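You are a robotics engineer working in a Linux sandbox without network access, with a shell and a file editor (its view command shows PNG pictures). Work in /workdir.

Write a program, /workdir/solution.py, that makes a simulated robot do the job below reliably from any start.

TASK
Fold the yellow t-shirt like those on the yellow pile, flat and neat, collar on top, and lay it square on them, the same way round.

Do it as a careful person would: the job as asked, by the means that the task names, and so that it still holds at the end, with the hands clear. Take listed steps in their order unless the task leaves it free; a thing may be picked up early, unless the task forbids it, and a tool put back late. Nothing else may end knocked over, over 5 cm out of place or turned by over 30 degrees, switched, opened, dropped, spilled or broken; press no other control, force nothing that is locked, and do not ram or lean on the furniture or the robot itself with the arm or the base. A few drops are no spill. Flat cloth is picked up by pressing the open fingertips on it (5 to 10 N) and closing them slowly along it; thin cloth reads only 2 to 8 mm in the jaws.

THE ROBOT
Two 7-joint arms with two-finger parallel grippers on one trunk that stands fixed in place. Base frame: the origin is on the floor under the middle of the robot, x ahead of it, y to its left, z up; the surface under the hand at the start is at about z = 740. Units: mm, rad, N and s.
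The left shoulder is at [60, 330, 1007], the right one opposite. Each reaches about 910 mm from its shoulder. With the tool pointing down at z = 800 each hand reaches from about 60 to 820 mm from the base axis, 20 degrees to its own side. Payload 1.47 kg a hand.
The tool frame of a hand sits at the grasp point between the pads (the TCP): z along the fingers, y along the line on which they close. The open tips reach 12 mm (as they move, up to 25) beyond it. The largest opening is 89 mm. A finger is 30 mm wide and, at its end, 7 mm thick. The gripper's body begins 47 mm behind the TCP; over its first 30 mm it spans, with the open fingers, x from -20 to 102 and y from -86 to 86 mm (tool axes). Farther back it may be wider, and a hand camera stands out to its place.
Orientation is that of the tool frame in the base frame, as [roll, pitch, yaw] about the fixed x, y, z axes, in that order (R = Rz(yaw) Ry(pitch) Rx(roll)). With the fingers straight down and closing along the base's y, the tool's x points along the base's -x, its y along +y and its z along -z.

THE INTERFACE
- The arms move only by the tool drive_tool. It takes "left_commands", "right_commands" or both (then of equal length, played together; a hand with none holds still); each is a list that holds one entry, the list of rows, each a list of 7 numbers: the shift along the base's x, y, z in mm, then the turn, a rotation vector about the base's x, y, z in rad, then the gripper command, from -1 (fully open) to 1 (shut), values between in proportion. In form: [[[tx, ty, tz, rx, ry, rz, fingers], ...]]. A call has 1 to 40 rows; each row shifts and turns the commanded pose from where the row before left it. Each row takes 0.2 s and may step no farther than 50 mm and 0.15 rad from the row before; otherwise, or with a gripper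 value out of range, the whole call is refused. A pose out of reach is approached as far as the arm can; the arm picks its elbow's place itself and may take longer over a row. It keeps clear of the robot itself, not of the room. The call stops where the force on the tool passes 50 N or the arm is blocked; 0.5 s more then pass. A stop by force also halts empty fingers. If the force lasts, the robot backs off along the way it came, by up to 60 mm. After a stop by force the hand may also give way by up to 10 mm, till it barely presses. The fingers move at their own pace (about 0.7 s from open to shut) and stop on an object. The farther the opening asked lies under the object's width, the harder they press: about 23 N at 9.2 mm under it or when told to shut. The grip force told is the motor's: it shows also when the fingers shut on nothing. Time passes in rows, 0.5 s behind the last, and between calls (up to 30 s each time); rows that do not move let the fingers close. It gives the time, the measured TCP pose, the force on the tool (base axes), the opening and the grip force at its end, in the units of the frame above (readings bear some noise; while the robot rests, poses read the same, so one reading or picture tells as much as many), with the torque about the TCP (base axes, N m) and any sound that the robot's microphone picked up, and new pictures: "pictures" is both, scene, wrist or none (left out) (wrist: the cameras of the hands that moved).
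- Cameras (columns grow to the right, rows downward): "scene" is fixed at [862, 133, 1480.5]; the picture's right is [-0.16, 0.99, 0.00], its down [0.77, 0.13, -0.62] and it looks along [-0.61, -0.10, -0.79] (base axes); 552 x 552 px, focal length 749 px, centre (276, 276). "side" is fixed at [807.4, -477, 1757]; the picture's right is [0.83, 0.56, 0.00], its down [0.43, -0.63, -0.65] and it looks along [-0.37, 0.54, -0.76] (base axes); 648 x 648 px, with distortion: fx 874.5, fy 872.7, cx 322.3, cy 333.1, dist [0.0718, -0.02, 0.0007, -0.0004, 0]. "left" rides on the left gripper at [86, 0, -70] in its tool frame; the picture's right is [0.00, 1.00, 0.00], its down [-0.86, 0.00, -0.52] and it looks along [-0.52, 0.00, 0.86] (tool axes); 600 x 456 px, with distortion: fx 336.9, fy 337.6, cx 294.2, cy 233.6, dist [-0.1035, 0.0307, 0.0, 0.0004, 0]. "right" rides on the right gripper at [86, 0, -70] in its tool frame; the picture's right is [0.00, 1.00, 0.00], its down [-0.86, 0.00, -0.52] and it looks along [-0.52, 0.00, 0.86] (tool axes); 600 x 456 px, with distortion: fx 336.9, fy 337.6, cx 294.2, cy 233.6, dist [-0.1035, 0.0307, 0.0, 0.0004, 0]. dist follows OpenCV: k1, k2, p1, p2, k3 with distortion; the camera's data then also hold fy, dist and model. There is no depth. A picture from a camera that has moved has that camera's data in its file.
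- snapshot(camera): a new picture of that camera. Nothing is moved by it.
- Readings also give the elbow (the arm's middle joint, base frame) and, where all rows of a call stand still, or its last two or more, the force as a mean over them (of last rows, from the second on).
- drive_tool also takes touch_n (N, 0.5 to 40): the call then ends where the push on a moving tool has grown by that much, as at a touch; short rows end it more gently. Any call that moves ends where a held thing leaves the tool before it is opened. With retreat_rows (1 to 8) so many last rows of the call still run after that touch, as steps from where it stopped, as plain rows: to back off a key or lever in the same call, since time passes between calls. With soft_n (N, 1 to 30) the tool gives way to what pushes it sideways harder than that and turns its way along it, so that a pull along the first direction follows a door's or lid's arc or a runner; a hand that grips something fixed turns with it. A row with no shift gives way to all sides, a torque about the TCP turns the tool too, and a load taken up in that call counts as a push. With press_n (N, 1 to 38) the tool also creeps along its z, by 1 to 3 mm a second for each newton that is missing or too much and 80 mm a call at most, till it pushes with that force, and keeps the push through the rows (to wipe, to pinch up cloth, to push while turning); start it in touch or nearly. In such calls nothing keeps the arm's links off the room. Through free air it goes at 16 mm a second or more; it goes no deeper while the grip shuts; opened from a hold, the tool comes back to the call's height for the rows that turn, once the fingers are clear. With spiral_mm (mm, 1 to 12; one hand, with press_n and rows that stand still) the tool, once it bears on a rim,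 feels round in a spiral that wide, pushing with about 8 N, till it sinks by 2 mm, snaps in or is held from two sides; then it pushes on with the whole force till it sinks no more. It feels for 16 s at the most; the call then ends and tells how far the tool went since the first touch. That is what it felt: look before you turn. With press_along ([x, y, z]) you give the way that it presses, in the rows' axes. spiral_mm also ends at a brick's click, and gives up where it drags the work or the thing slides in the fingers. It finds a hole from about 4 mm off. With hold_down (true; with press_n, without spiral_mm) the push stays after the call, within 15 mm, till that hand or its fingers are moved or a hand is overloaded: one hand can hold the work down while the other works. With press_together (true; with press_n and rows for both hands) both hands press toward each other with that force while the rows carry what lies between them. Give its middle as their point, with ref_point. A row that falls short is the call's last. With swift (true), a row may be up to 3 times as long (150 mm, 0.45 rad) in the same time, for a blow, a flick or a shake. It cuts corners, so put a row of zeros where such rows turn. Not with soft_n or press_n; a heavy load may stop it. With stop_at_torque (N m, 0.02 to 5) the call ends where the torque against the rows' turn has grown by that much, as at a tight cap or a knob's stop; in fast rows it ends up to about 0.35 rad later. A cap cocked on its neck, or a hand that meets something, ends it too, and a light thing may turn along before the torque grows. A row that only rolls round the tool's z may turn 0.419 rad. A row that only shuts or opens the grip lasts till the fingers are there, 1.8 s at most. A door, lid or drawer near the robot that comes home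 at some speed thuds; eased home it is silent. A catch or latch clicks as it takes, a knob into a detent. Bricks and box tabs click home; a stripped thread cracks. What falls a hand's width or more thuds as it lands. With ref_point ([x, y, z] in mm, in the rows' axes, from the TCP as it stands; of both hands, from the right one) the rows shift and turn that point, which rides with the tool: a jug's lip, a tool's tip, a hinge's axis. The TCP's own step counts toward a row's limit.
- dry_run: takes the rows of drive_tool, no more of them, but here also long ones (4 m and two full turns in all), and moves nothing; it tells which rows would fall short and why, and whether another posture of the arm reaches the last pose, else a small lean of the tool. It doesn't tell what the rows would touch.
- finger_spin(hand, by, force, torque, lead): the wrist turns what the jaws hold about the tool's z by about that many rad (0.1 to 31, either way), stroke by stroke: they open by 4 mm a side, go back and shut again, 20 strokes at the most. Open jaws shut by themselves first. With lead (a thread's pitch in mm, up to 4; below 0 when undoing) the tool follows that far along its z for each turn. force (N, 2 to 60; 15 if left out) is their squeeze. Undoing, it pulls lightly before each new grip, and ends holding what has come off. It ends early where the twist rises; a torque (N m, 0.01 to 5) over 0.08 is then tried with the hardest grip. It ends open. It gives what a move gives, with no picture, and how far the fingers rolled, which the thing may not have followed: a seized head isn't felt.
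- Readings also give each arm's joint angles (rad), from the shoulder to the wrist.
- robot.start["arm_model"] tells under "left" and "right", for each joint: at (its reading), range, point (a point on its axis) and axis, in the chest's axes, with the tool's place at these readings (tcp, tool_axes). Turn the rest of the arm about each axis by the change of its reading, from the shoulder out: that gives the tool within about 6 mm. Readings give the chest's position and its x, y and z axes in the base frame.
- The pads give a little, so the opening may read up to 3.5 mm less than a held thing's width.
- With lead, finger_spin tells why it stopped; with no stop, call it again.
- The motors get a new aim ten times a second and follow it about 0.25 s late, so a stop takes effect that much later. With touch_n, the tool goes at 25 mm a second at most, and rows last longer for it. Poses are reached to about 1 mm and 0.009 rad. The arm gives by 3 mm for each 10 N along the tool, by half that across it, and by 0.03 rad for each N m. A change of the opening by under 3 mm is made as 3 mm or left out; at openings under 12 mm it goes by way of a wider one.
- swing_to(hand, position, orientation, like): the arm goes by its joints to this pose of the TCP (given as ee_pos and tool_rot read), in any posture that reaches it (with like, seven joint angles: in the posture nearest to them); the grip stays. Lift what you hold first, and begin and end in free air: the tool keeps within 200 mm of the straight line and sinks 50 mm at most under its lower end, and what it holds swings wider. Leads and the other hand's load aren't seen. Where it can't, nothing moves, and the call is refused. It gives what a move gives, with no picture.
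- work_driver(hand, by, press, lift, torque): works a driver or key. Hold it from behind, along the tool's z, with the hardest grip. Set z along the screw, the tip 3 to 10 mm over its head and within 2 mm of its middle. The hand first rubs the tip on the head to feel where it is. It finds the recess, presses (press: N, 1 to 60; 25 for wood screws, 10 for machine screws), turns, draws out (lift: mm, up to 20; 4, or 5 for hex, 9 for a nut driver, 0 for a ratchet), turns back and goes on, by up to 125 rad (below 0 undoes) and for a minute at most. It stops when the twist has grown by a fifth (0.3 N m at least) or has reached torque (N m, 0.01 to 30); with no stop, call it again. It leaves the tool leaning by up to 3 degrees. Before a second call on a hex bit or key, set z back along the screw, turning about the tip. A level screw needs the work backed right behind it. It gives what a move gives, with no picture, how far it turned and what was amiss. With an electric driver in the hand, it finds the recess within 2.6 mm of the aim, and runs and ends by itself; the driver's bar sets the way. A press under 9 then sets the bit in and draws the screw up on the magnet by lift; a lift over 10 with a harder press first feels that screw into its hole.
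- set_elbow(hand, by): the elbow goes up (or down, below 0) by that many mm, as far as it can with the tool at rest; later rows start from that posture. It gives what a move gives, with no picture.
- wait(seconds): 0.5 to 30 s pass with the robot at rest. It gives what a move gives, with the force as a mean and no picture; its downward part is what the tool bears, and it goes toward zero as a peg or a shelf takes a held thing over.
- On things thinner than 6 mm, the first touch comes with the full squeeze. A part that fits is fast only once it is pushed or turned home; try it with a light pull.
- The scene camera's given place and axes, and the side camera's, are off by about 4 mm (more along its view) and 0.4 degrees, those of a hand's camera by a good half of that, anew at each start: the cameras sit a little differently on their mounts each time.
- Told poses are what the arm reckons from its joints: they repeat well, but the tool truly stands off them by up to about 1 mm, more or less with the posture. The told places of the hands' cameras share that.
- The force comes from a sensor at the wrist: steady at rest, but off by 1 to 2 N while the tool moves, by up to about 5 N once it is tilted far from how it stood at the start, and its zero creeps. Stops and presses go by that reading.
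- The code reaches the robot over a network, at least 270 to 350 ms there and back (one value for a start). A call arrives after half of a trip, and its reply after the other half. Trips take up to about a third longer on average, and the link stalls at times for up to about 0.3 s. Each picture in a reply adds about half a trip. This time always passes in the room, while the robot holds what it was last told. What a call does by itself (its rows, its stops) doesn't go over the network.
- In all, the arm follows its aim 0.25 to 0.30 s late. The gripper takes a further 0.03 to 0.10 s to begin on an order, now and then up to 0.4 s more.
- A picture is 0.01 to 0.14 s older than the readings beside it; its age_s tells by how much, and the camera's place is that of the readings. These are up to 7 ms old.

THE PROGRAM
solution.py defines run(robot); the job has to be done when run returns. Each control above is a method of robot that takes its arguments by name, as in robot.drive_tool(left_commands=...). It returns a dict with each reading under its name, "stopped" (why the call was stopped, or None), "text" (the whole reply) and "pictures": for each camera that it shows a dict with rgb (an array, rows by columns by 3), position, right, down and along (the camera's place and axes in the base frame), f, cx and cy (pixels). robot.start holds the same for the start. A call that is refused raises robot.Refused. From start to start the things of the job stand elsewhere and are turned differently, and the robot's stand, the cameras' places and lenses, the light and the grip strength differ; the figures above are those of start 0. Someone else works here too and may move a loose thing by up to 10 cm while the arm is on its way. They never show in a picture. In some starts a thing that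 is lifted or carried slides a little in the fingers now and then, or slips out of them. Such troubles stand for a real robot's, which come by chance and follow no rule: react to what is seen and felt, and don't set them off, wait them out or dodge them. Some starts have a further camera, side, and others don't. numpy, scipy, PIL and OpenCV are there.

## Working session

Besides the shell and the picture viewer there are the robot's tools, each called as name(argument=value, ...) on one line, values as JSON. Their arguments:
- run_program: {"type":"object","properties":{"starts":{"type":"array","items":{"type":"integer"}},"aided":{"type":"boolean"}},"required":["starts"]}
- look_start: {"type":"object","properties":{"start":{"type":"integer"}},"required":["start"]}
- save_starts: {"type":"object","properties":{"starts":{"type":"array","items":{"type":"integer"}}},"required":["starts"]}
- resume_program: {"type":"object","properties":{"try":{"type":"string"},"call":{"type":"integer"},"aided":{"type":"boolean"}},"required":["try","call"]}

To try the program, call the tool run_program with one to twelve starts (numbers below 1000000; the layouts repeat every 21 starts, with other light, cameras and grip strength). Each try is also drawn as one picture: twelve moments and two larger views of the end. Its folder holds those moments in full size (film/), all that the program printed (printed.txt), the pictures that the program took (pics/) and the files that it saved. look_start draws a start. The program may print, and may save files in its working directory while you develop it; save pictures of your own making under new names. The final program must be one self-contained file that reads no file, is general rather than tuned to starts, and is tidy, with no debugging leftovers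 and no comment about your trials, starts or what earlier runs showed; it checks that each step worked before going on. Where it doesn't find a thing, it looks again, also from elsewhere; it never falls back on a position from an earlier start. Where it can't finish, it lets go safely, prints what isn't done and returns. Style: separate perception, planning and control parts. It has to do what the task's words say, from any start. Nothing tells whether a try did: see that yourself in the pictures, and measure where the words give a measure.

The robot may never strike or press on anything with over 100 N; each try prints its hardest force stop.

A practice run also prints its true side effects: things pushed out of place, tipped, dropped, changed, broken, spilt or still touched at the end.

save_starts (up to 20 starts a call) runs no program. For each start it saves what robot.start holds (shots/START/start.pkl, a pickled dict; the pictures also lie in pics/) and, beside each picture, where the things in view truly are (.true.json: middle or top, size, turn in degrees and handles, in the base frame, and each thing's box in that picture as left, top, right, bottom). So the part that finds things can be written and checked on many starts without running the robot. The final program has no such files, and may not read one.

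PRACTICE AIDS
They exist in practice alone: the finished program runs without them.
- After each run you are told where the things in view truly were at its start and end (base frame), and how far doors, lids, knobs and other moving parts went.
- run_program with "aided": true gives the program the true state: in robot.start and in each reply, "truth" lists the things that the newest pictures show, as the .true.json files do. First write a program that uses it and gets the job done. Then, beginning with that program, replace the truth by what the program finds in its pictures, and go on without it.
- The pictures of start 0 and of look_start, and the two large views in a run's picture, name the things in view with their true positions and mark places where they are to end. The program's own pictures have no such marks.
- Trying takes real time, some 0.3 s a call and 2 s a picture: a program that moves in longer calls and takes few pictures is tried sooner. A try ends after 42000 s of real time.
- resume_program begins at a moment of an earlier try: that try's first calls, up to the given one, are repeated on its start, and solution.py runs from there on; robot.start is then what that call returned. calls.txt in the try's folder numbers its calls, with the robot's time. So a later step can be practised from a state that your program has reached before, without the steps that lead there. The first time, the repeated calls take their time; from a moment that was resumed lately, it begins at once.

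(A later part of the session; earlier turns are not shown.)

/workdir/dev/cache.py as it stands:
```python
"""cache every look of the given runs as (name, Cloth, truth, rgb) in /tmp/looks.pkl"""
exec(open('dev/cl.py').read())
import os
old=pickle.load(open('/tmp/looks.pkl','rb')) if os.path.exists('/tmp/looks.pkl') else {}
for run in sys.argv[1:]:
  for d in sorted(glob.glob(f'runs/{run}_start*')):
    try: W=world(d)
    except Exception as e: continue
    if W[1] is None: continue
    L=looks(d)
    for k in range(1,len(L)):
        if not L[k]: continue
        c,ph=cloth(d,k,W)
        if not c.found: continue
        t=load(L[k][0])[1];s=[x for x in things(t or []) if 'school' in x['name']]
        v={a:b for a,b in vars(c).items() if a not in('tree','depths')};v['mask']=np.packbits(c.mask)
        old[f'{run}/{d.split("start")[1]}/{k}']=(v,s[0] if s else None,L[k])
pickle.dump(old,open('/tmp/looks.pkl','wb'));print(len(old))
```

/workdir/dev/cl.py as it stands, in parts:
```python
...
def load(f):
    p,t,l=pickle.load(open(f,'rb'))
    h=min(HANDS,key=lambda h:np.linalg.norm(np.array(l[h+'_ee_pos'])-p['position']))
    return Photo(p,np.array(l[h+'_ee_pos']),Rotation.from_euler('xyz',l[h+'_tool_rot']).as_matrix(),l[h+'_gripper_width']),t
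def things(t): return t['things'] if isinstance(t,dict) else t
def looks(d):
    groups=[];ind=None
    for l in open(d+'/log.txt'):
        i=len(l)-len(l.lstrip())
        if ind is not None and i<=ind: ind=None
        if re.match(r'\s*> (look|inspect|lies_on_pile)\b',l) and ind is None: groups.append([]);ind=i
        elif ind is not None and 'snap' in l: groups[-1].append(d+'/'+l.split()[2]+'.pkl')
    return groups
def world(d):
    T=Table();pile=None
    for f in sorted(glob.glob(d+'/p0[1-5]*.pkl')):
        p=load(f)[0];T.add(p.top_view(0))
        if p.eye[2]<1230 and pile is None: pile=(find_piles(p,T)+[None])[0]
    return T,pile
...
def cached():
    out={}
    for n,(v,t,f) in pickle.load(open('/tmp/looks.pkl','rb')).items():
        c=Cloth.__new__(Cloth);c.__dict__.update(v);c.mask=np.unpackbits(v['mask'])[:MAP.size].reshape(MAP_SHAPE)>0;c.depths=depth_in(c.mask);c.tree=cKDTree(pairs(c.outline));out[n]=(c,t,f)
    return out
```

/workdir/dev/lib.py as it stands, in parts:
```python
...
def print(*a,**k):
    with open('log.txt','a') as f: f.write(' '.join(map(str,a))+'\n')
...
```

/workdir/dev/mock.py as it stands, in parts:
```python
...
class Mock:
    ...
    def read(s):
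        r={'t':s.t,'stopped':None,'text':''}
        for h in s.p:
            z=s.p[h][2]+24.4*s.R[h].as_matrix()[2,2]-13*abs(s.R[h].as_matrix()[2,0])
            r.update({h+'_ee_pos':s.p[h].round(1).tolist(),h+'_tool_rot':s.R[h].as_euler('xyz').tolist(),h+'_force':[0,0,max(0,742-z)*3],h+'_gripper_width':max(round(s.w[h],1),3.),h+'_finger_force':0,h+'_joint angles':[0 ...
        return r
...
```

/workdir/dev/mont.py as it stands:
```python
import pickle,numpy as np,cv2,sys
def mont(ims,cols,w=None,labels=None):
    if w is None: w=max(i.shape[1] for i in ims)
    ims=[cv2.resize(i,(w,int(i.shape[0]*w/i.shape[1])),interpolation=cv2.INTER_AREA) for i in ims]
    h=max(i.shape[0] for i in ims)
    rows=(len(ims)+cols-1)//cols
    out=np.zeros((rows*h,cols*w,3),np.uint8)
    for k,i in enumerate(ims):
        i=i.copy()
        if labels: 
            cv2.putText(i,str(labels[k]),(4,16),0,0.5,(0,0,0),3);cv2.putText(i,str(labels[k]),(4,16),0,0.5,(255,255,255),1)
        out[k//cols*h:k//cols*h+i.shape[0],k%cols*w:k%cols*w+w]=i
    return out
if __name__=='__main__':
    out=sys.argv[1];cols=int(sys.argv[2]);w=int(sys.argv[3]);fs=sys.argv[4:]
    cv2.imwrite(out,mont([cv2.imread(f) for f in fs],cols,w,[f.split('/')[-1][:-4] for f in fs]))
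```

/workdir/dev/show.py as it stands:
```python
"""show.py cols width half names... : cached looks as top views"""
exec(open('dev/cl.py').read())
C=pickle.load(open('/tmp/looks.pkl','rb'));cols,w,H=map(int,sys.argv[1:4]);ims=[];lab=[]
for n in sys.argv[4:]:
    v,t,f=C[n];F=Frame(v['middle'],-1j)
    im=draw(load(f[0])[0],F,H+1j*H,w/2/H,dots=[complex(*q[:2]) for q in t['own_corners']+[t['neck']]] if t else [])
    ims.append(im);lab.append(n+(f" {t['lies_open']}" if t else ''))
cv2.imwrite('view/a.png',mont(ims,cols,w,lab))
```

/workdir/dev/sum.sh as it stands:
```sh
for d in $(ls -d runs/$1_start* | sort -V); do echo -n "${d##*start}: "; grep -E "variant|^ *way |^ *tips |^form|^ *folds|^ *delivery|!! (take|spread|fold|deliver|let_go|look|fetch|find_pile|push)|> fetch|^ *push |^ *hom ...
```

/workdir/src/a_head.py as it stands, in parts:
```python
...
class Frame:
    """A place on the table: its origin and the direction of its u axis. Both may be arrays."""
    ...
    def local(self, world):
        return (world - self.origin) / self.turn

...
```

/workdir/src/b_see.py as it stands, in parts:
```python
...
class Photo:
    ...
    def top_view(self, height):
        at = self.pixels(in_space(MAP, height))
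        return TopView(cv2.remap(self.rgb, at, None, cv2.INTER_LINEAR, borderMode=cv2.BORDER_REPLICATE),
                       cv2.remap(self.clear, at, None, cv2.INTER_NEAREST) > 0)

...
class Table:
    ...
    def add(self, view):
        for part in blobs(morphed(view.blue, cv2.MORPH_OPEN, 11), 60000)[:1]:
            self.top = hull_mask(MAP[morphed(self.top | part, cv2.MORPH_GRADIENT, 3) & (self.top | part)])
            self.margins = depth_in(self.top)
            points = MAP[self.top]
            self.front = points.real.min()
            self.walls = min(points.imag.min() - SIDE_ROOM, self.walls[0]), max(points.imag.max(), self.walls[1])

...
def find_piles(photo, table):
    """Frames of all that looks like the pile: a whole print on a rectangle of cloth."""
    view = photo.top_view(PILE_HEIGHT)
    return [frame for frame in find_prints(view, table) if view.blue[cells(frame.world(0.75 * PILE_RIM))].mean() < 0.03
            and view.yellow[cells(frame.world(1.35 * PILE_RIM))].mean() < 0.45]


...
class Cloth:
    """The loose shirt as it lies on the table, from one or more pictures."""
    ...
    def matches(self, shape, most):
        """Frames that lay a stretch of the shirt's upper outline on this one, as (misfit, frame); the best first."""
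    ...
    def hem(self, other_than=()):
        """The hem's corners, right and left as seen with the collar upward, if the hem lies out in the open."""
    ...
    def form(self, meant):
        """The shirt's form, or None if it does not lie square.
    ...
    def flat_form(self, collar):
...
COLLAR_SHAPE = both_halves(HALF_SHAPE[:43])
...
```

run_program(starts=[13,0,3,4,9,18,19], aided=true)

```text
start 13: the program ran to its end; ended at 438 s after 198 calls; force stops 0; side effects: none; picture: runs/019_start13/film.png
truly, at the start (base frame, mm): yellow school t-shirt middle [393.0, 39.0, 766.0], its own corners (two of the hem, then the upper outer ends) [[410.0, 33.0, 741.0], [375.0, 90.0, 741.0], [353.0, 125.0, 745.0], [460.0, -33.0, 741.0]], the middle of its top edge [390.0, 154.0, 741.0], 24% lying open; folded yellow t-shirt middle [519.0, -392.0, 771.0], turned -64.0 degrees; folded yellow t-shirt middle [521.0, -403.0, 750.0], turned -66.0 degrees
truly, at the end (base frame, mm): yellow school t-shirt middle [393.0, 39.0, 766.0], its own corners (two of the hem, then the upper outer ends) [[410.0, 33.0, 741.0], [375.0, 90.0, 741.0], [353.0, 125.0, 745.0], [460.0, -33.0, 741.0]], the middle of its top edge [390.0, 154.0, 741.0], 24% lying open; folded yellow t-shirt middle [519.0, -392.0, 771.0], turned -64.0 degrees; folded yellow t-shirt middle [521.0, -403.0, 750.0], turned -66.0 degrees

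start 0: the program ran to its end; ended at 728 s after 286 calls; force stops 0; side effects: none; picture: runs/019_start0/film.png
truly, at the start (base frame, mm): yellow school t-shirt middle [549.0, 94.0, 766.0], its own corners (two of the hem, then the upper outer ends) [[565.0, 84.0, 741.0], [543.0, 147.0, 741.0], [528.0, 186.0, 745.0], [600.0, 9.0, 741.0]], the middle of its top edge [570.0, 207.0, 741.0], 24% lying open; folded yellow t-shirt middle [739.0, -244.0, 771.0], turned -61.0 degrees; folded yellow t-shirt middle [741.0, -256.0, 750.0], turned -64.0 degrees
truly, at the end (base frame, mm): yellow school t-shirt middle [553.0, 134.0, 745.0], its own corners (two of the hem, then the upper outer ends) [[776.0, 276.0, 752.0], [763.0, -20.0, 750.0], [496.0, -62.0, 742.0], [464.0, 324.0, 742.0]], the middle of its top edge [356.0, 138.0, 736.0], 89% lying open
Not done: the shirt does not lie folded on the pile.

start 3: the program ran to its end; ended at 704 s after 264 calls; force stops 0; side effects: none; picture: runs/019_start3/film.png
truly, at the start (base frame, mm): yellow school t-shirt middle [612.0, 36.0, 766.0], its own corners (two of the hem, then the upper outer ends) [[626.0, 23.0, 741.0], [617.0, 89.0, 741.0], [611.0, 131.0, 745.0], [644.0, -57.0, 741.0]], the middle of its top edge [657.0, 142.0, 741.0], 24% lying open; folded yellow t-shirt middle [668.0, -254.0, 771.0], turned -64.0 degrees; folded yellow t-shirt middle [670.0, -265.0, 750.0], turned -67.0 degrees
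truly, at the end (base frame, mm): yellow school t-shirt middle [607.0, 116.0, 744.0], its own corners (two of the hem, then the upper outer ends) [[843.0, 240.0, 742.0], [816.0, -59.0, 751.0], [483.0, -53.0, 745.0], [530.0, 358.0, 743.0]], the middle of its top edge [414.0, 135.0, 741.0], 95% lying open; folded yellow t-shirt middle [668.0, -254.0, 771.0], turned -64.0 degrees; folded yellow t-shirt middle [670.0, -265.0, 750.0], turned -67.0 degrees
Not done: the shirt does not lie folded on the pile.

start 4: the program ran to its end; ended at 823 s after 300 calls; force stops 0; side effects: none; picture: runs/019_start4/film.png
truly, at the start (base frame, mm): yellow school t-shirt middle [685.0, 267.0, 766.0], its own corners (two of the hem, then the upper outer ends) [[699.0, 254.0, 741.0], [691.0, 320.0, 741.0], [685.0, 362.0, 745.0], [716.0, 173.0, 741.0]], the middle of its top edge [731.0, 373.0, 741.0], 24% lying open; folded yellow t-shirt middle [666.0, -83.0, 771.0], turned -121.0 degrees; folded yellow t-shirt middle [658.0, -85.0, 750.0], turned -124.0 degrees
truly, at the end (base frame, mm): yellow school t-shirt middle [622.0, 315.0, 769.0], its own corners (two of the hem, then the upper outer ends) [[738.0, 364.0, 743.0], [672.0, 273.0, 754.0], [585.0, 253.0, 741.0], [559.0, 253.0, 741.0]], the middle of its top edge [605.0, 307.0, 741.0], 21% lying open
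Not done: the shirt does not lie folded on the pile.

start 9: the program ran to its end; ended at 724 s after 286 calls; force stops 0; side effects: none; picture: runs/019_start9/film.png
truly, at the start (base frame, mm): yellow school t-shirt middle [514.0, 199.0, 766.0], its own corners (two of the hem, then the upper outer ends) [[533.0, 195.0, 741.0], [491.0, 247.0, 741.0], [465.0, 280.0, 745.0], [590.0, 135.0, 741.0]], the middle of its top edge [498.0, 313.0, 741.0], 24% lying open; folded yellow t-shirt middle [553.0, -150.0, 771.0], turned -75.0 degrees; folded yellow t-shirt middle [555.0, -153.0, 750.0], turned -77.0 degrees
truly, at the end (base frame, mm): yellow school t-shirt middle [564.0, 94.0, 748.0], its own corners (two of the hem, then the upper outer ends) [[783.0, 83.0, 764.0], [780.0, 72.0, 762.0], [427.0, 63.0, 755.0], [446.0, 181.0, 754.0]], the middle of its top edge [369.0, 99.0, 742.0], 49% lying open
Not done: the shirt does not lie folded on the pile.

start 18: the program ran to its end; ended at 1016 s after 410 calls; force stops 0; side effects: none; picture: runs/019_start18/film.png
truly, at the start (base frame, mm): yellow school t-shirt middle [619.0, -165.0, 766.0], its own corners (two of the hem, then the upper outer ends) [[635.0, -176.0, 741.0], [614.0, -112.0, 741.0], [600.0, -72.0, 745.0], [668.0, -251.0, 741.0]], the middle of its top edge [642.0, -53.0, 741.0], 24% lying open; folded yellow t-shirt middle [660.0, -584.0, 771.0], turned -120.0 degrees; folded yellow t-shirt middle [653.0, -586.0, 750.0], turned -122.0 degrees
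truly, at the end (base frame, mm): yellow school t-shirt middle [607.0, 15.0, 744.0], its own corners (two of the hem, then the upper outer ends) [[808.0, 163.0, 741.0], [826.0, -139.0, 750.0], [466.0, -133.0, 752.0], [479.0, 172.0, 751.0]], the middle of its top edge [412.0, 20.0, 740.0], 91% lying open
Not done: the shirt does not lie folded on the pile.

start 19: the program ran to its end; ended at 783 s after 300 calls; force stops 0; side effects: none; picture: runs/019_start19/film.png
truly, at the start (base frame, mm): yellow school t-shirt middle [660.0, 253.0, 766.0], its own corners (two of the hem, then the upper outer ends) [[674.0, 240.0, 741.0], [666.0, 307.0, 741.0], [660.0, 348.0, 745.0], [692.0, 160.0, 741.0]], the middle of its top edge [705.0, 359.0, 741.0], 24% lying open; folded yellow t-shirt middle [668.0, 37.0, 771.0], turned -114.0 degrees; folded yellow t-shirt middle [662.0, 35.0, 750.0], turned -116.0 degrees
truly, at the end (base frame, mm): yellow school t-shirt middle [672.0, 46.0, 799.0], its own corners (two of the hem, then the upper outer ends) [[763.0, 56.0, 784.0], [711.0, -5.0, 793.0], [694.0, 23.0, 806.0], [711.0, 55.0, 804.0]], the middle of its top edge [776.0, -11.0, 762.0], 26% lying open; folded yellow t-shirt middle [659.0, 50.0, 771.0], turned -112.0 degrees; folded yellow t-shirt middle [660.0, 49.0, 750.0], turned -112.0 degrees
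Setback: the left hand fell short of its goal
Done: the shirt lies folded on the pile.
```

```bash
cd /workdir; bash dev/sum.sh 019 800; grep -E "^ *(offs|flat|TRUTH)" runs/019*/log.txt | sed 's/runs.019_start//; s/.log.txt//'; python dev/cache.py 019 | tail -1
```

```text
0: |;push R @-61 @-61;|;tips 2.9 @-8 146.4;|;hem 4.8 @90;|;sh 5.3 @90;| @91 438.3 {};f[1.0 0.4];| @91 439.8 [1];f[0.4];|;hem 8.9 @90;|;> fetch arr(11,);|;tips 1.3 @-90 190.9;|;sh 29.2 @15;|;tips 1.9 @-150 122.2;|;tips 1.6 @90 182.5;| @90 426.1 {};hem 28.5 @-173;|;sh 7.5 @90;home @-58 @-61;push R @-58 @-61;home @-64 @-61;
 t=727.5/4453
3: |;tips 4.2 @-165 140.7;|;hem 28.3 @-173;|;sh 12.1 @82;|;hem 9.8 @82;|;sh inf;hem 10.2 @82;| @87 437.9 {};f[1.2 0.7];| @87 439.0 [1];f[0.8];| @87 444.0 [1, -1];f[3.4];|;> fetch arr(10,);|;tips 1.8 @-90 204.9;|;tips 3.5 @-8 171.2;|;sh 9.2 @82;|;hem 9.2 @82;|;sh inf;hem 10.2 @82;
 t=703.7/4528
4: |;push L @-121 @-86;|;tips 3.9 @-8 151.6;|;hem inf;tips 1.0 @-90 254.7;|;sh 7.8 @82;|;hem 9.0 @82;| @83 431.7 {};f[2.5 0.9];|;hem 9.0 @82;|;sh 8.0 @82;|;hem 8.6 @82;|;sh inf;hem 8.8 @82;|;sh 8.1 @82;|;hem 8.9 @82;| @82 443.6 {};f[1.2 0.6];| @82 446.6 [1];f[0.7];home @-87 @-121;push R @-87 @-121;home @-119 @-121;> fetch arr(11,) avoid=@-121;home @-119 @-121;push R @-119 @-121;home @-120 @-121;
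 t=822.4/4392
9: |;push R @-73 @-56;|;tips 2.1 @-90 149.5;|;hem 26.9 @-173;|;sh 6.1 @90;|;hem 4.3 @90;|;sh 4.8 @90;| @91 442.6 {};f[0.4 0.7];| @91 444.2 [-1];f[0.4];|;hem 6.6 @90;|;tips 0.9 @-90 194.5;|;sh inf;tips 1.7 @-158 178.1;| @97 427.9 {};f[0.7 0.8];sh 5.4 @90;| @89 440.3 {};f[0.4 0.5];| @89 443.4 [-1];f[0.4];home @-57 @-73;push R @-57 @-73;home @-71 @-73;
 t=723.2/4127
13:  t=437.7/435
18: |;tips 2.4 @-8 144.8;|;push R @-119 @-59;|;hem 29.1 @90;|;sh 27.0 @-8;| @-11 429.7 {};hem 6.3 @90;|;sh inf;hem 8.4 @90;|;sh inf;tips 1.2 @-90 199.7;|;hem 28.0 @180;| @179 439.6 {};sh 8.0 @90;|;hem 7.1 @90;|;sh inf;hem 8.1 @90;|;sh inf;tips 2.5 @-90 176.6;|;hem 5.6 @90;|;sh inf;hem 8.3 @90;home @-62 @-119;push R @-62 @-119;home @-119 @-119;
 t=1014.8/5316
19: |;push L @-114 @-88;|;tips 2.1 @-90 185.4;|;sh 29.6 @-8;!! spread ('the L hand fell short of its goal');|;tips 1.3 @-90 229.7;|;tips 2.9 @-165 170.2;|;hem 28.8 @-173;|;sh 28.8 @-8;|;hem inf;sh 32.1 @-8;|;hem 8.3 @82;| @82 431.8 {};f[inf inf];sh 9.5 @82;| @86 415.7 {};f[1.5 0.7];| @86 416.9 [1];f[0.7];| @86 418.3 [1, -1];f[2.4];| @86 193.4 [1, -1];d1.1;top (13,15) 171.6 [1572.0 920.0 432.0 132.0];home @-88 @-114;push R @-88 @-114;home @-111 @-114;
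 t=782.9/5338
0:flat 0.08 438.39 322.30 3.43 480.00
0:offs 439.80 [-15 -14 -15 -14 -10 -9 -8 -7]
0:offs 441.88 [-17 -14 -13 -13 -10 -5 0 3] [10 6 3 3 3 3 2 -6]
0:flat 0.01 426.12 320.65 4.36 4976.00
0:flat 0.02 420.87 323.94 5.54 3620.00
18:flat 0.03 429.73 320.14 7.76 4844.00
18:flat 0.04 445.30 308.44 8.13 6132.00
18:flat 0.01 432.25 316.77 15.51 1796.00
18:flat 0.01 439.68 320.06 4.55 4148.00
18:flat 0.03 427.03 322.16 18.22 1468.00
18:flat 0.02 444.90 322.42 6.90 288.00
19:flat 0.09 412.34 310.08 25.93 3896.00
19:flat 0.08 418.64 313.55 20.68 9228.00
19:flat 0.06 422.89 315.08 20.83 4360.00
19:flat 0.08 431.81 312.19 11.13 1112.00
19:flat 0.06 415.72 314.12 8.44 3164.00
19:offs 416.90 [-9 -6 -7 -7 -6 -3 -1 -1]
19:offs 418.36 [-1 2 -1 -2 -2 -2 -1 -2] [-14 -9 -7 -2 1 -1 -1 -2]
19:offs 193.40 [3 5 6 6 6 4 4 5] [-9 -8 -7 -5 -6 -4 -5 -4]
19:TRUTH corners (-54,135) (-81,-78) (73,-100) (76,136) own (-40,91) (35,65) (15,39) (-20,44) neck (19,127) top 827.00
3:flat 0.06 437.99 316.33 6.37 656.00
3:offs 439.01 [-11 -10 -9 -8 -5 -5 -2 -1]
3:offs 444.08 [-11 -10 -9 -6 -5 -4 1 1] [7 7 7 6 7 4 -1 -6]
4:flat 0.03 431.73 321.73 7.61 548.00
4:offs 433.34 [-15 -14 -13 -11 -9 -7 -4 -2]
4:flat 0.01 443.66 320.08 4.33 608.00
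4:offs 446.67 [-2 2 2 6 7 4 0 -2]
9:flat 0.02 442.61 322.21 4.41 4.00
9:offs 444.25 [-4 -4 -3 -2 -1 -1 -2 -5]
9:offs 445.37 [21 4 3 4 2 1 -1 -3] [-11 -5 -5 -4 -2 -1 -2 0]
9:flat 0.03 427.93 312.76 9.73 836.00
9:flat 0.01 440.37 320.22 6.21 32.00
9:offs 443.42 [-1 0 0 1 1 0 0 -1]
377
```

```bash
cd /workdir; grep -A3 "^ *mode" runs/019_start13/log.txt | grep -E "drive(8|12)" | sed -E 's/ J.*//; s/t=[0-9.\/]+//' | cut -c1-90 | head -18
```

```text
#9 drive8  l:[374.3 309.9 767.1]F[-1.8  0.3  5.4]w40.3
#13 drive12  l:[329.9 380.7 767.5]F[-0.8  0.4  1.4]w33.7
#17 drive12  l:[371.8 369.7 767.5]F[-0.3  0.4 -0.1]w34.4
#21 drive8  l:[395.9 381.  767.1]F[-0.6  1.1  6. ]w39.6
#25 drive12  l:[389.6 280.4 767.6]F[-0.3  0.5  1. ]w34.4
#29 drive12  l:[340.1 386.6 767.2]F[0.4 0.2 0.8]w0.0
#33 drive8  l:[350.8 330.  766.8]F[-1.2  0.4  4.2]w40.0
#37 drive12  l:[336.5 361.5 767.1]F[-0.4  0.9  3.2]w0.0
#41 drive12  l:[372.3 326.2 767.7]F[ 0.2  0.5 -0.1]w34.0
#45 drive8  l:[396.  362.8 766.9]F[-1.6  0.3  6.3]w40.3
#49 drive12  l:[378.8 325.3 767.2]F[1.1 0.9 3.7]w0.0
#53 drive12  l:[381.  343.2 767.7]F[-0.1  0.3 -0.1]w33.1
#57 drive8  l:[361.  389.6 766.9]F[-1.5  1.3  3.2]w40.0
#61 drive12  l:[353.6 348.6 767.2]F[-1.9  0.1  6.8]w0.0
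#65 drive12  l:[371.3 319.6 768.3]F[-0.9  0.5  2.3]w16.7
#69 drive8  l:[389.4 303.1 767.1]F[0.2 0.3 1.5]w40.0
#73 drive12  l:[333.5 382.7 767. ]F[-1.9  0.2  4.8]w0.0
#77 drive12  l:[346.8 389.4 767.3]F[0.1 0.9 0.6]w34.7
```

```bash
cd /workdir; grep -A3 "^ *mode" runs/019_start13/log.txt | grep -E "drive(8|12)" | sed -E 's/.*ey[-0-9]+//' | cut -c1-260 | sed -E 's/row [0-9]+/row N/' | sort | uniq -c; python dev/show.py 6 315 300 019/0/{3,4,5,6} 019/3/{5,6,7,8} 019/4/{5,6,7,12,13} 019/9/{6,7,8,12,13} 019/19/{9,10,11,12,13} 019/18/5
```

```text
     38   
     10  STOP stopped in row N (left hand): the held thing left the tool; the commanded pose is now the measured one 
```

View /workdir/view/a.png

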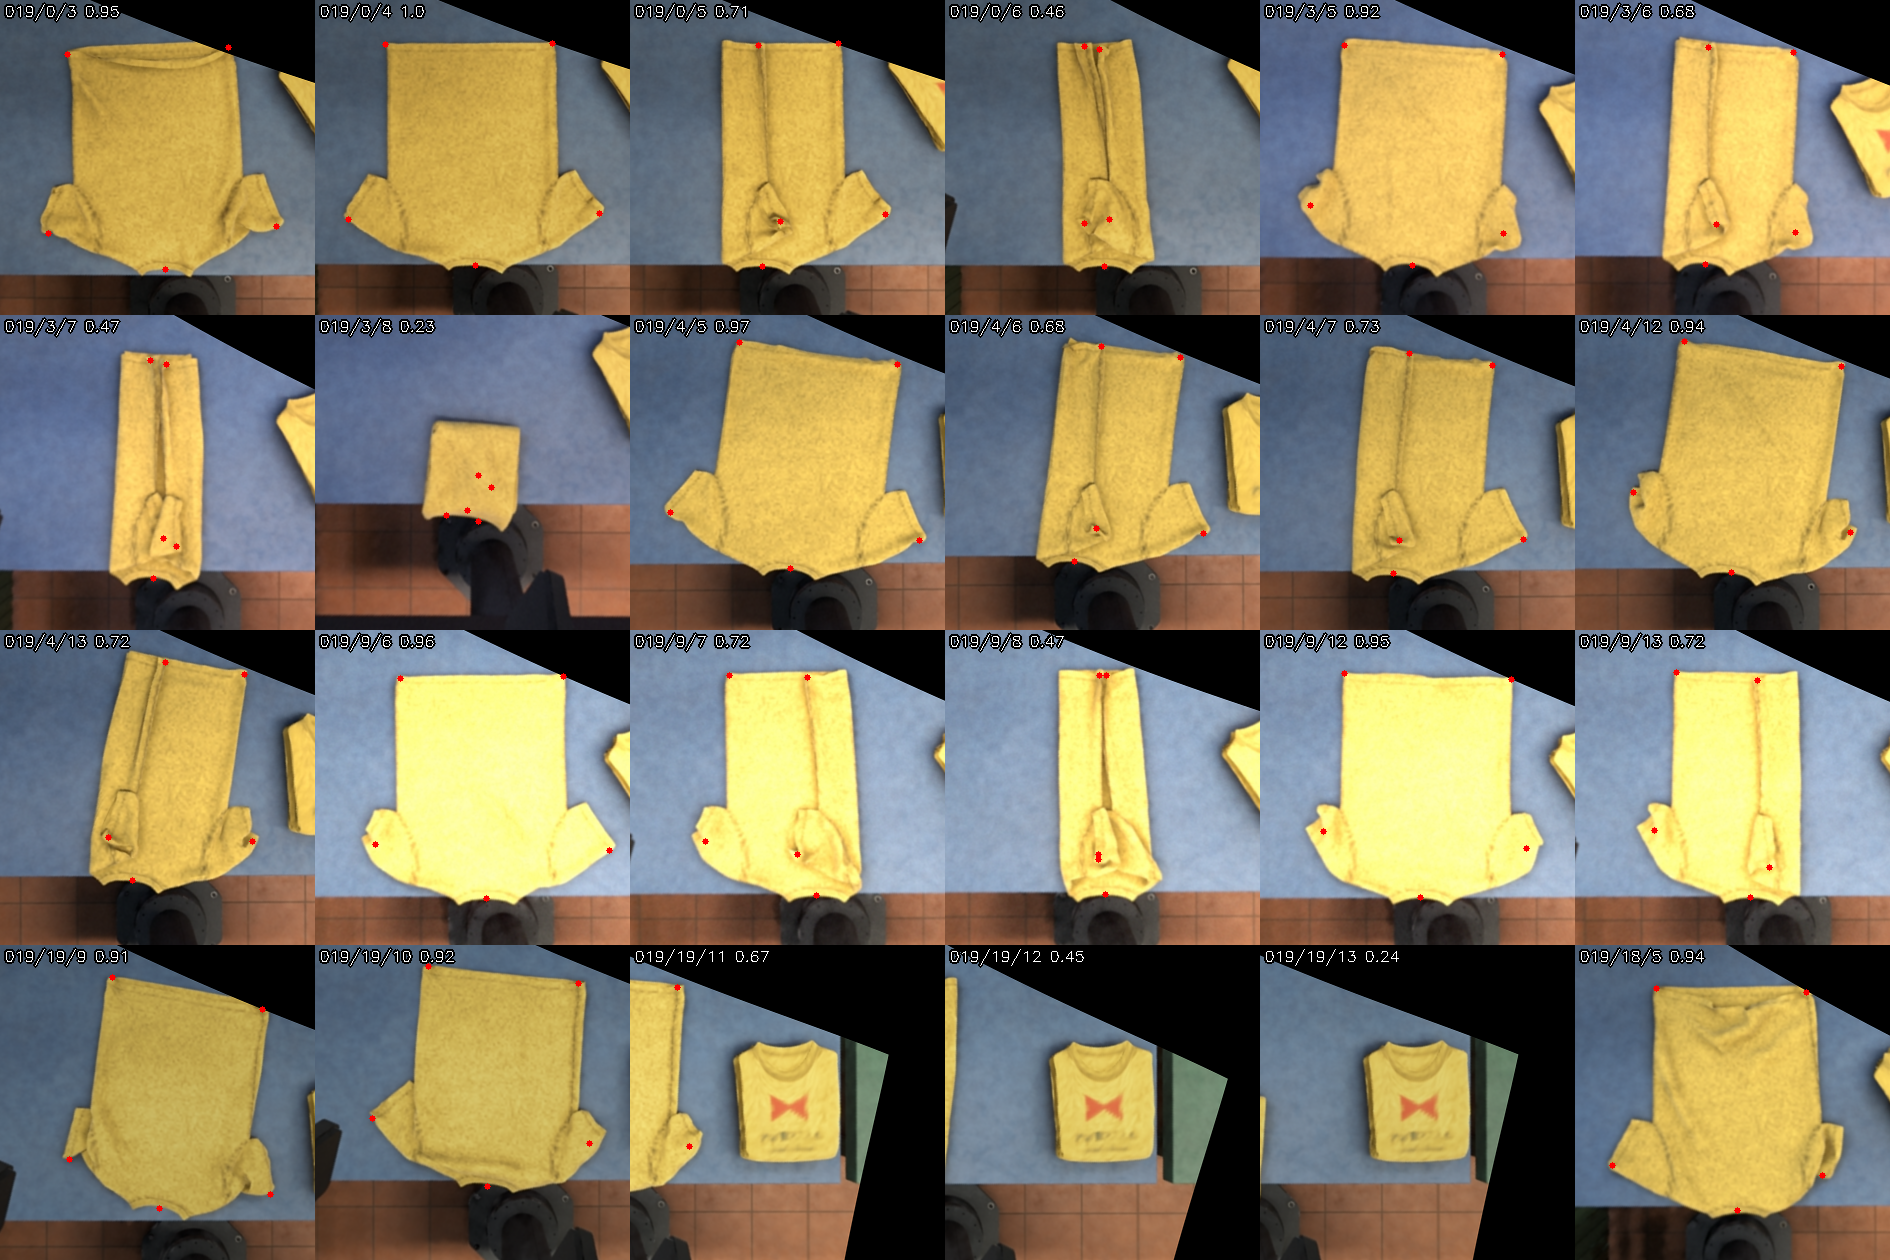

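```bash
cd /workdir; cat > dev/tr.py <<'E'
"""tr.py run_start... : true corners at each look in the frame of the last flat form"""
exec(open('dev/cl.py').read())
for d in sys.argv[1:]:
    d='runs/'+d;F=None;last=None;print(d);offs=None
    for l in open(d+'/log.txt'):
        if 'snap' in l: last=l.split()[2]
        if l.startswith('offs'): offs=l.strip()[5:]
        m=re.match(r'form F\[\((-?\d+),(-?\d+)\) (-?\d+)\] (.*)',l)
        if m or (l.strip()=='form' and offs):
            s=[x for x in things(pickle.load(open(f'{d}/{last}.pkl','rb'))[1]) if 'school' in x['name']][0]
            c=[complex(*q[:2]) for q in s['own_corners']];n=complex(*s['neck'][:2])
            if m and m[4].endswith('{}'): F=Frame(complex(int(m[1]),int(m[2])),np.exp(1j*np.radians(int(m[3]))))
            f=lambda z:f'({F.local(z).real:.0f},{F.local(z).imag:.0f})'
            print('  ','ok' if m else 'NO',offs or f'flat x={F.origin.real:.0f} {m[4]}','| neck',f(n),s['neck'][2],'hem',f(c[0]),f(c[1]),'sleeve',f(c[2]),f(c[3]));offs=None
E
python dev/tr.py 019_start{0,3,4,9,19}
```

```text
runs/019_start0
   ok flat x=357 438.39 {} | neck (-2,-13) 742.0 hem (162,-438) (-157,-434) sleeve (-240,-108) (238,-105)
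   ok 439.80 [-15 -14 -15 -14 -10 -9 -8 -7] | neck (-3,-13) 742.0 hem (-3,-433) (-156,-434) sleeve (-239,-108) (-39,-98)
   NO 441.88 [-17 -14 -13 -13 -10 -5 0 3] [10 6 3 3 3 3 2 -6] | neck (-5,-14) 742.0 hem (24,-433) (-2,-428) sleeve (31,-97) (-17,-104)
   ok flat x=345 426.12 {} | neck (2,-12) 733.0 hem (-151,-429) (162,-414) sleeve (147,-110) (-233,-93)
runs/019_start3
   ok flat x=394 437.99 {} | neck (-2,-16) 741.0 hem (149,-428) (-152,-427) sleeve (-173,-86) (198,-120)
   ok 439.01 [-11 -10 -9 -8 -5 -5 -2 -1] | neck (-5,-15) 739.0 hem (11,-428) (-152,-427) sleeve (-174,-85) (-22,-93)
   ok 444.08 [-11 -10 -9 -6 -5 -4 1 1] [7 7 7 6 7 4 -1 -6] | neck (-6,-15) 739.0 hem (20,-431) (-10,-425) sleeve (-47,-79) (-21,-93)
runs/019_start4
   ok flat x=392 431.73 {} | neck (1,-18) 737.0 hem (149,-433) (-154,-428) sleeve (-237,-101) (242,-96)
   NO 433.34 [-15 -14 -13 -11 -9 -7 -4 -2] | neck (-1,-17) 736.0 hem (-1,-430) (-153,-427) sleeve (-237,-101) (-34,-85)
   ok flat x=394 443.66 {} | neck (-1,-18) 740.0 hem (147,-442) (-156,-436) sleeve (-217,-124) (203,-143)
   ok 446.67 [-2 2 2 6 7 4 0 -2] | neck (-1,-18) 740.0 hem (-5,-437) (-157,-436) sleeve (-217,-123) (56,-93)
runs/019_start9
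   ok flat x=351 442.61 {} | neck (1,-17) 742.0 hem (157,-439) (-154,-437) sleeve (-235,-104) (210,-124)
   ok 444.25 [-4 -4 -3 -2 -1 -1 -2 -5] | neck (1,-17) 742.0 hem (158,-439) (10,-433) sleeve (36,-95) (210,-124)
   NO 445.37 [21 4 3 4 2 1 -1 -3] [-11 -5 -5 -4 -2 -1 -2 0] | neck (-2,-16) 742.0 hem (1,-434) (-12,-433) sleeve (9,-92) (10,-83)
   ok flat x=398 427.93 {} | neck (8,-12) 742.0 hem (160,-419) (-152,-428) sleeve (-222,-93) (216,-111)
   ok flat x=354 440.37 {} | neck (4,-18) 742.0 hem (156,-442) (-162,-436) sleeve (-196,-115) (190,-140)
   ok 443.42 [-1 0 0 1 1 0 0 -1] | neck (5,-16) 742.0 hem (155,-441) (-1,-428) sleeve (-30,-74) (190,-140)
runs/019_start19
   ok flat x=439 431.81 {} | neck (0,-10) 742.0 hem (150,-433) (-142,-413) sleeve (-206,-66) (184,-79)
   ok flat x=405 415.72 {} | neck (1,-10) 740.0 hem (143,-420) (-145,-407) sleeve (-187,-105) (228,-123)
   ok 416.90 [-9 -6 -7 -7 -6 -3 -1 -1] | neck (-2,-5) 737.0 hem (5,-411) (-144,-407) sleeve (-188,-105) (2,-102)
   ok 418.36 [-1 2 -1 -2 -2 -2 -1 -2] [-14 -9 -7 -2 1 -1 -1 -2] | neck (10,-1) 734.0 hem (9,-412) (-8,-405) sleeve (8,-98) (24,-104)
   ok 193.40 [3 5 6 6 6 4 4 5] [-9 -8 -7 -5 -6 -4 -5 -4] | neck (7,5) 719.0 hem (19,9) (-15,4) sleeve (5,-76) (23,-86)
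```

```bash
cd /workdir; python dev/show.py 7 270 300 019/18/{2,3,4,6,7,8,9,10,11,12,13} 019/4/{3,4,8,9,10,11} 019/3/{2,3,4,11,12,13} 019/9/{3,4,5,9,11}
```

```text
(no output)
```

View /workdir/view/a.png

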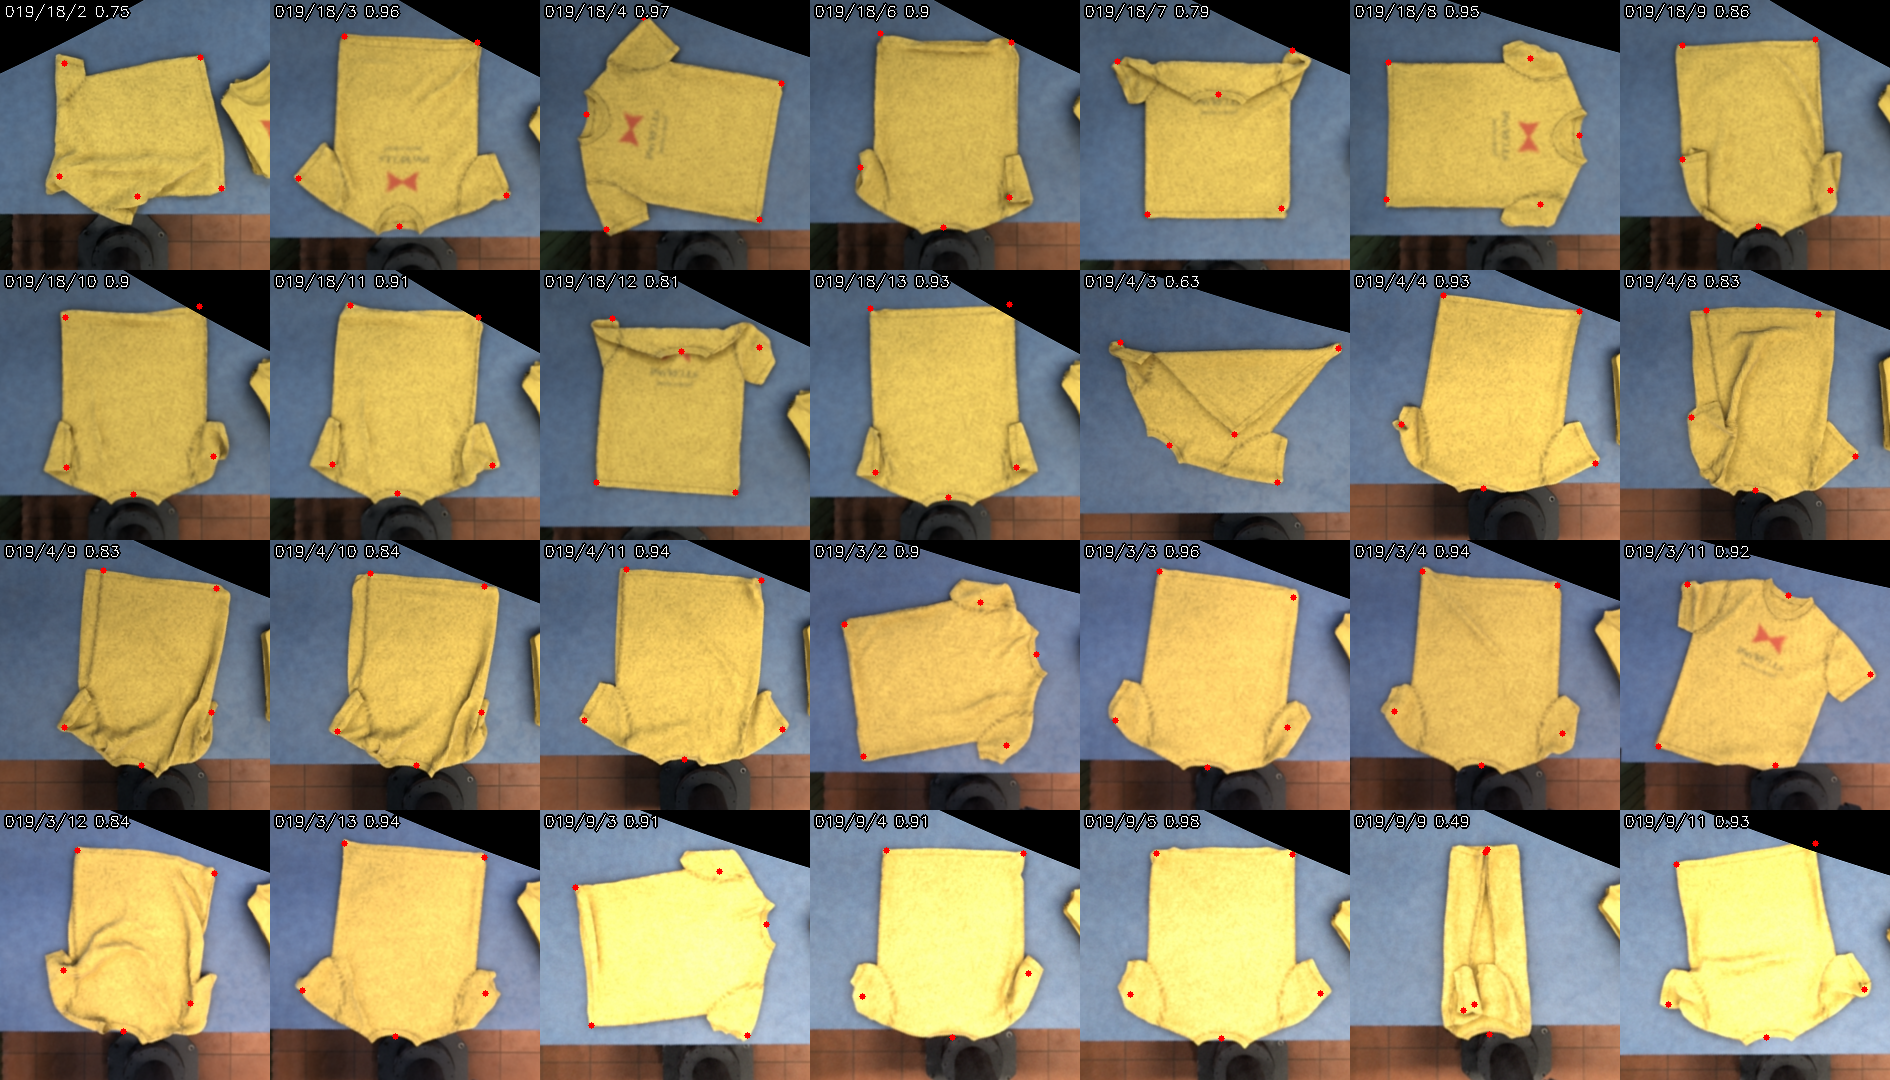

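```bash
cd /workdir; cat > /tmp/t.py <<'E'
exec(open('dev/cl.py').read())
for n,(c,t,f) in cached().items():
    if not n.startswith('019') or not hasattr(c,'outline') or t['lies_open']<0.9: continue
    m=c.matches(COLLAR_SHAPE,6)
    print(n,t['lies_open'],'up' if c.face_up else '','neckx',t['neck'][0],t['neck'][2],'collar',[round(x[0],1) for x in m[:1]],'hem',c.hem() is not None,'form',c.form(None) is not None)
E
python /tmp/t.py; for s in 3 19; do grep -B1 -A16 -E "folds \[(3.4|2.4)" runs/019_start$s/log.txt | cut -c1-260 | sed -E 's/ J\[[^]]*\] ey-?[0-9]+//g'; done
```

```text
019/0/3 0.95  neckx 383.0 742.0 collar [4.4] hem True form False
019/0/4 1.0  neckx 370.0 742.0 collar [1.8] hem True form True
019/0/12 0.94 up neckx 357.0 733.0 collar [2.2] hem True form True
019/0/13 0.92  neckx 628.0 742.0 collar [1.1] hem True form False
019/18/3 0.96 up neckx 441.0 742.0 collar [3.4] hem True form False
019/18/4 0.97 up neckx 675.0 742.0 collar [1.8] hem True form True
019/18/5 0.94  neckx 408.0 736.0 collar [2.6] hem True form False
019/18/6 0.9  neckx 407.0 735.0 collar [2.4] hem True form False
019/18/8 0.95 up neckx 639.0 742.0 collar [1.0] hem True form True
019/18/10 0.9  neckx 418.0 742.0 collar [2.0] hem True form False
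019/18/11 0.91  neckx 425.0 742.0 collar [3.3] hem True form False
019/18/13 0.93  neckx 414.0 741.0 collar [2.3] hem True form False
019/18/14 0.91  neckx 412.0 740.0 collar [1.4] hem True form True
019/18/15 0.91  neckx 412.0 740.0 collar [1.5] hem True form True
019/19/9 0.91  neckx 449.0 742.0 collar [] hem False form False
019/19/10 0.92  neckx 415.0 740.0 collar [] hem False form False
019/3/2 0.9  neckx 686.0 742.0 collar [3.5] hem True form False
019/3/3 0.96  neckx 408.0 734.0 collar [3.7] hem True form False
019/3/4 0.94  neckx 406.0 736.0 collar [3.1] hem True form False
019/3/5 0.92  neckx 410.0 741.0 collar [2.5] hem True form True
019/3/11 0.92 up neckx 796.0 742.0 collar [1.7] hem False form False
019/3/13 0.94  neckx 408.0 739.0 collar [3.1] hem True form False
019/4/4 0.93  neckx 408.0 734.0 collar [3.5] hem False form False
019/4/5 0.97  neckx 410.0 737.0 collar [1.9] hem False form False
019/4/11 0.94  neckx 409.0 729.0 collar [3.3] hem False form False
019/4/12 0.94  neckx 412.0 740.0 collar [2.2] hem False form False
019/9/3 0.91  neckx 638.0 742.0 collar [4.9] hem True form False
019/9/4 0.91  neckx 353.0 725.0 collar [3.0] hem False form False
019/9/5 0.98  neckx 376.0 742.0 collar [3.3] hem True form False
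019/9/6 0.96  neckx 368.0 742.0 collar [2.9] hem True form False
019/9/11 0.93  neckx 409.0 742.0 collar [1.4] hem True form False
019/9/12 0.95  neckx 372.0 742.0 collar [2.2] hem True form False
> fold Form
  folds [3.42]
  > take {l:P[(828,134) h0 yaw-63 lean0.80@-63] r:P[(824,19) h0 yaw27 lean0.65@27]} thickness=10.00 shift=(-17,1)
    #143 drive14 t=368.1/2706 l:[790.6 156.5 936.8]F[ 1.6 -1.6  1.4]w34.3 r:[783.7  -2.1 939.1]F[ 0.1 -0.2 -0.6]w33.9  
    #144 drive2 t=370.1/2708 l:[821.2 149.7 876.8]F[ 1.2 -1.6  1.5]w34.3 r:[810.1  13.  875.6]F[ 0.  -1.2 -0.4]w33.9  
    #145 snap p34_left open=0.47
    #146 snap p35_right open=0.47
    #147 drive2 t=373.2/2711 l:[820.5 150.2 821.5]F[ 1.4 -1.2  1.4]w34.3 r:[809.9  13.1 821.5]F[0.2 0.4 0. ]w33.9  
    #148 drive5 t=376.6/2727 l:[820.7 148.5 775.7]F[ 1.1 -1.5  1.7]w34.3 r:[810.9  12.6 777.6]F[ 0.  -0.1 -0.1]w33.9  
    #149 drive12 t=379.9/2761 l:[804.5 147.8 771.2]F[ 2.2 -2.8  5. ]w2.0 r:[796.3  14.9 771.6]F[1.7 1.7 5.5]w2.3  
  #150 drive35 t=387.7/2841 l:[433.4 171.8 795.7]F[ 0.8 -1.5  1.2]w2.0 r:[423.8  26.5 790.7]F[0.7 0.5 0.1]w2.0  
  #151 drive3 t=389.9/2863 l:[417.2 171.5 799.5]F[ 1.  -1.   1.3]w33.9 r:[408.8  29.6 798.3]F[ 0.4 -0.1 -0.3]w33.9  
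  #152 drive6 t=392.0/2879 l:[386.2 173.6 909.6]F[ 0.9 -0.8  1.2]w33.9 r:[378.4  29.2 906.3]F[-0.1 -0.6 -0.4]w33.9  
< fold True
> find_pile
  #153 drive10 t=395.6/2881 l:[ 357.8  329.7 1145.9]F[ 0.2 -1.   0.7]w88.9 r:[ 612.  -261.2 1085.3]F[ 0.2 -0.1 -0.6]w88.9  
  #154 swing0 t=399.4/2883 r:[ 613.3 -263.3 1085.7]F[0.  0.1 0.2]w88.9  
  #155 drive1 t=400.5/2884 r:[ 613.3 -263.1 1085.7]F[0. 0. 0.]w88.9  
> fold Form
  folds [2.48]
  > take {l:P[(822,142) h0 yaw-64 lean0.65@-64] r:P[(806,27) h0 yaw56 lean0.80@56]} thickness=10.00 shift=(-17,1)
    #255 drive13 t=672.4/4713 l:[786.1 162.5 939.7]F[ 0.  -0.1  0.1]w34.0 r:[768.6  -0.1 938.2]F[-0.5 -0.3 -1.3]w34.0  
    #256 drive2 t=674.5/4714 l:[815.7 154.8 875.5]F[-0.1 -0.2  0.3]w34.0 r:[795.3  12.7 875.5]F[-0.3  0.  -0.9]w34.0  
    #257 snap p54_left open=0.45
    #258 snap p55_right open=0.45
    #259 drive2 t=676.6/4717 l:[815.8 154.8 822.8]F[-0.1 -0.2  0.4]w34.0 r:[796.6  12.5 822.9]F[ 0.  -0.3 -0.8]w34.0  
    #260 drive5 t=679.5/4724 l:[816.2 154.7 776.9]F[-0.1  0.   0.4]w34.0 r:[795.9  12.9 775.1]F[-0.4 -0.1 -1. ]w34.0  
    #261 drive12 t=682.7/4751 l:[800.3 155.  772. ]F[ 1.4 -1.7  5.1]w1.9 r:[781.8  15.3 771.4]F[1.7 1.2 5.8]w7.2  
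  #262 drive33 t=690.1/4817 l:[460.5 184.9 793.5]F[ 0.1 -1.4  0.7]w1.9 r:[463.1  35.6 791.1]F[-0.2  1.3 -0.8]w4.3  
  #263 drive3 t=691.5/4831 l:[445.2 185.1 799.4]F[-0.2 -0.6  0.1]w34.0 r:[447.5  36.1 798.7]F[-0.3  0.2 -1.1]w34.4  
  #264 drive6 t=694.6/4848 l:[414.5 187.6 909.3]F[-0.1 -0.4  0. ]w34.0 r:[417.5  39.7 908.5]F[ 0.   0.3 -1. ]w34.4  
< fold True
> find_pile
  #265 drive9 t=697.2/4850 l:[ 357.4  330.1 1145.4]F[ 0.1  0.1 -0.2]w88.8 r:[ 527.8 -265.1 1085.7]F[-0.1  0.1 -0.5]w88.8  
  #266 drive1 t=698.2/4850 r:[ 527.8 -265.  1085.4]F[-0.3 -0.1 -0.6]w88.8  
  #267 snap p56_right open=0.24
```

```bash
cd /workdir; cat dev/cache.py; cat >> dev/cl.py <<'E'
def pile_at(d,k,T,default):
    """the pile as last seen before look k"""
    n=int(looks(d)[k][0].split('/')[-1][1:].split('_')[0])
    for m in range(n-1,max(n-3,0),-1):
        for f in glob.glob(f'{d}/p{m:02d}_*.pkl'):
            if 'scene' in f: continue
            ph=load(f)[0]
            if ph.eye[2]>1150:
                p=find_piles(ph,T)
                if p and abs(p[0].origin-complex(*ph.eye[:2]))<260: return p[0]
    return default
def cloth(d,k,W=None):
    T,pile=W or world(d);ph=[load(f)[0] for f in looks(d)[k]]
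    for p in ph: T.add(p.top_view(0))
    return Cloth(ph,T,pile_at(d,k,T,pile)),ph
E
python - <<'E'
import pickle
C=pickle.load(open('/tmp/looks.pkl','rb'))
pickle.dump({k:v for k,v in C.items() if not k.startswith('019')},open('/tmp/looks.pkl','wb'))
E
python dev/cache.py 019 | tail -1
cat > /tmp/t.py <<'E'
exec(open('dev/cl.py').read())
out=[]
for n,(c,t,f) in cached().items():
    if not hasattr(c,'outline') or c.area<100000 or c.face_up: continue
    for mis,col in c.matches(COLLAR_SHAPE,4.6)[:1]:
        if mis>=2.8 and c.flat_form(col): out.append(n);print(n,round(mis,1),t['lies_open'],end='; ')
import os
os.system('python dev/show.py 6 315 290 '+' '.join(out))
E
python /tmp/t.py
```

```text
"""cache every look of the given runs as (name, Cloth, truth, rgb) in /tmp/looks.pkl"""
exec(open('dev/cl.py').read())
import os
old=pickle.load(open('/tmp/looks.pkl','rb')) if os.path.exists('/tmp/looks.pkl') else {}
for run in sys.argv[1:]:
  for d in sorted(glob.glob(f'runs/{run}_start*')):
    try: W=world(d)
    except Exception as e: continue
    if W[1] is None: continue
    L=looks(d)
    for k in range(1,len(L)):
        if not L[k]: continue
        c,ph=cloth(d,k,W)
        if not c.found: continue
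        t=load(L[k][0])[1];s=[x for x in things(t or []) if 'school' in x['name']]
        v={a:b for a,b in vars(c).items() if a not in('tree','depths')};v['mask']=np.packbits(c.mask)
        old[f'{run}/{d.split("start")[1]}/{k}']=(v,s[0] if s else None,L[k])
pickle.dump(old,open('/tmp/looks.pkl','wb'));print(len(old))
377
014/18/5 3.2 0.92; 014/5/3 2.8 0.95; 016/18/3 3.1 0.91; 016/18/9 3.2 0.89; 016/6/10 2.8 0.94; 018/13/4 3.5 0.92; 019/3/3 3.7 0.96; 019/3/13 3.1 0.94; 019/4/4 3.5 0.93; 019/4/11 3.3 0.94; 019/9/5 3.3 0.98; 
```

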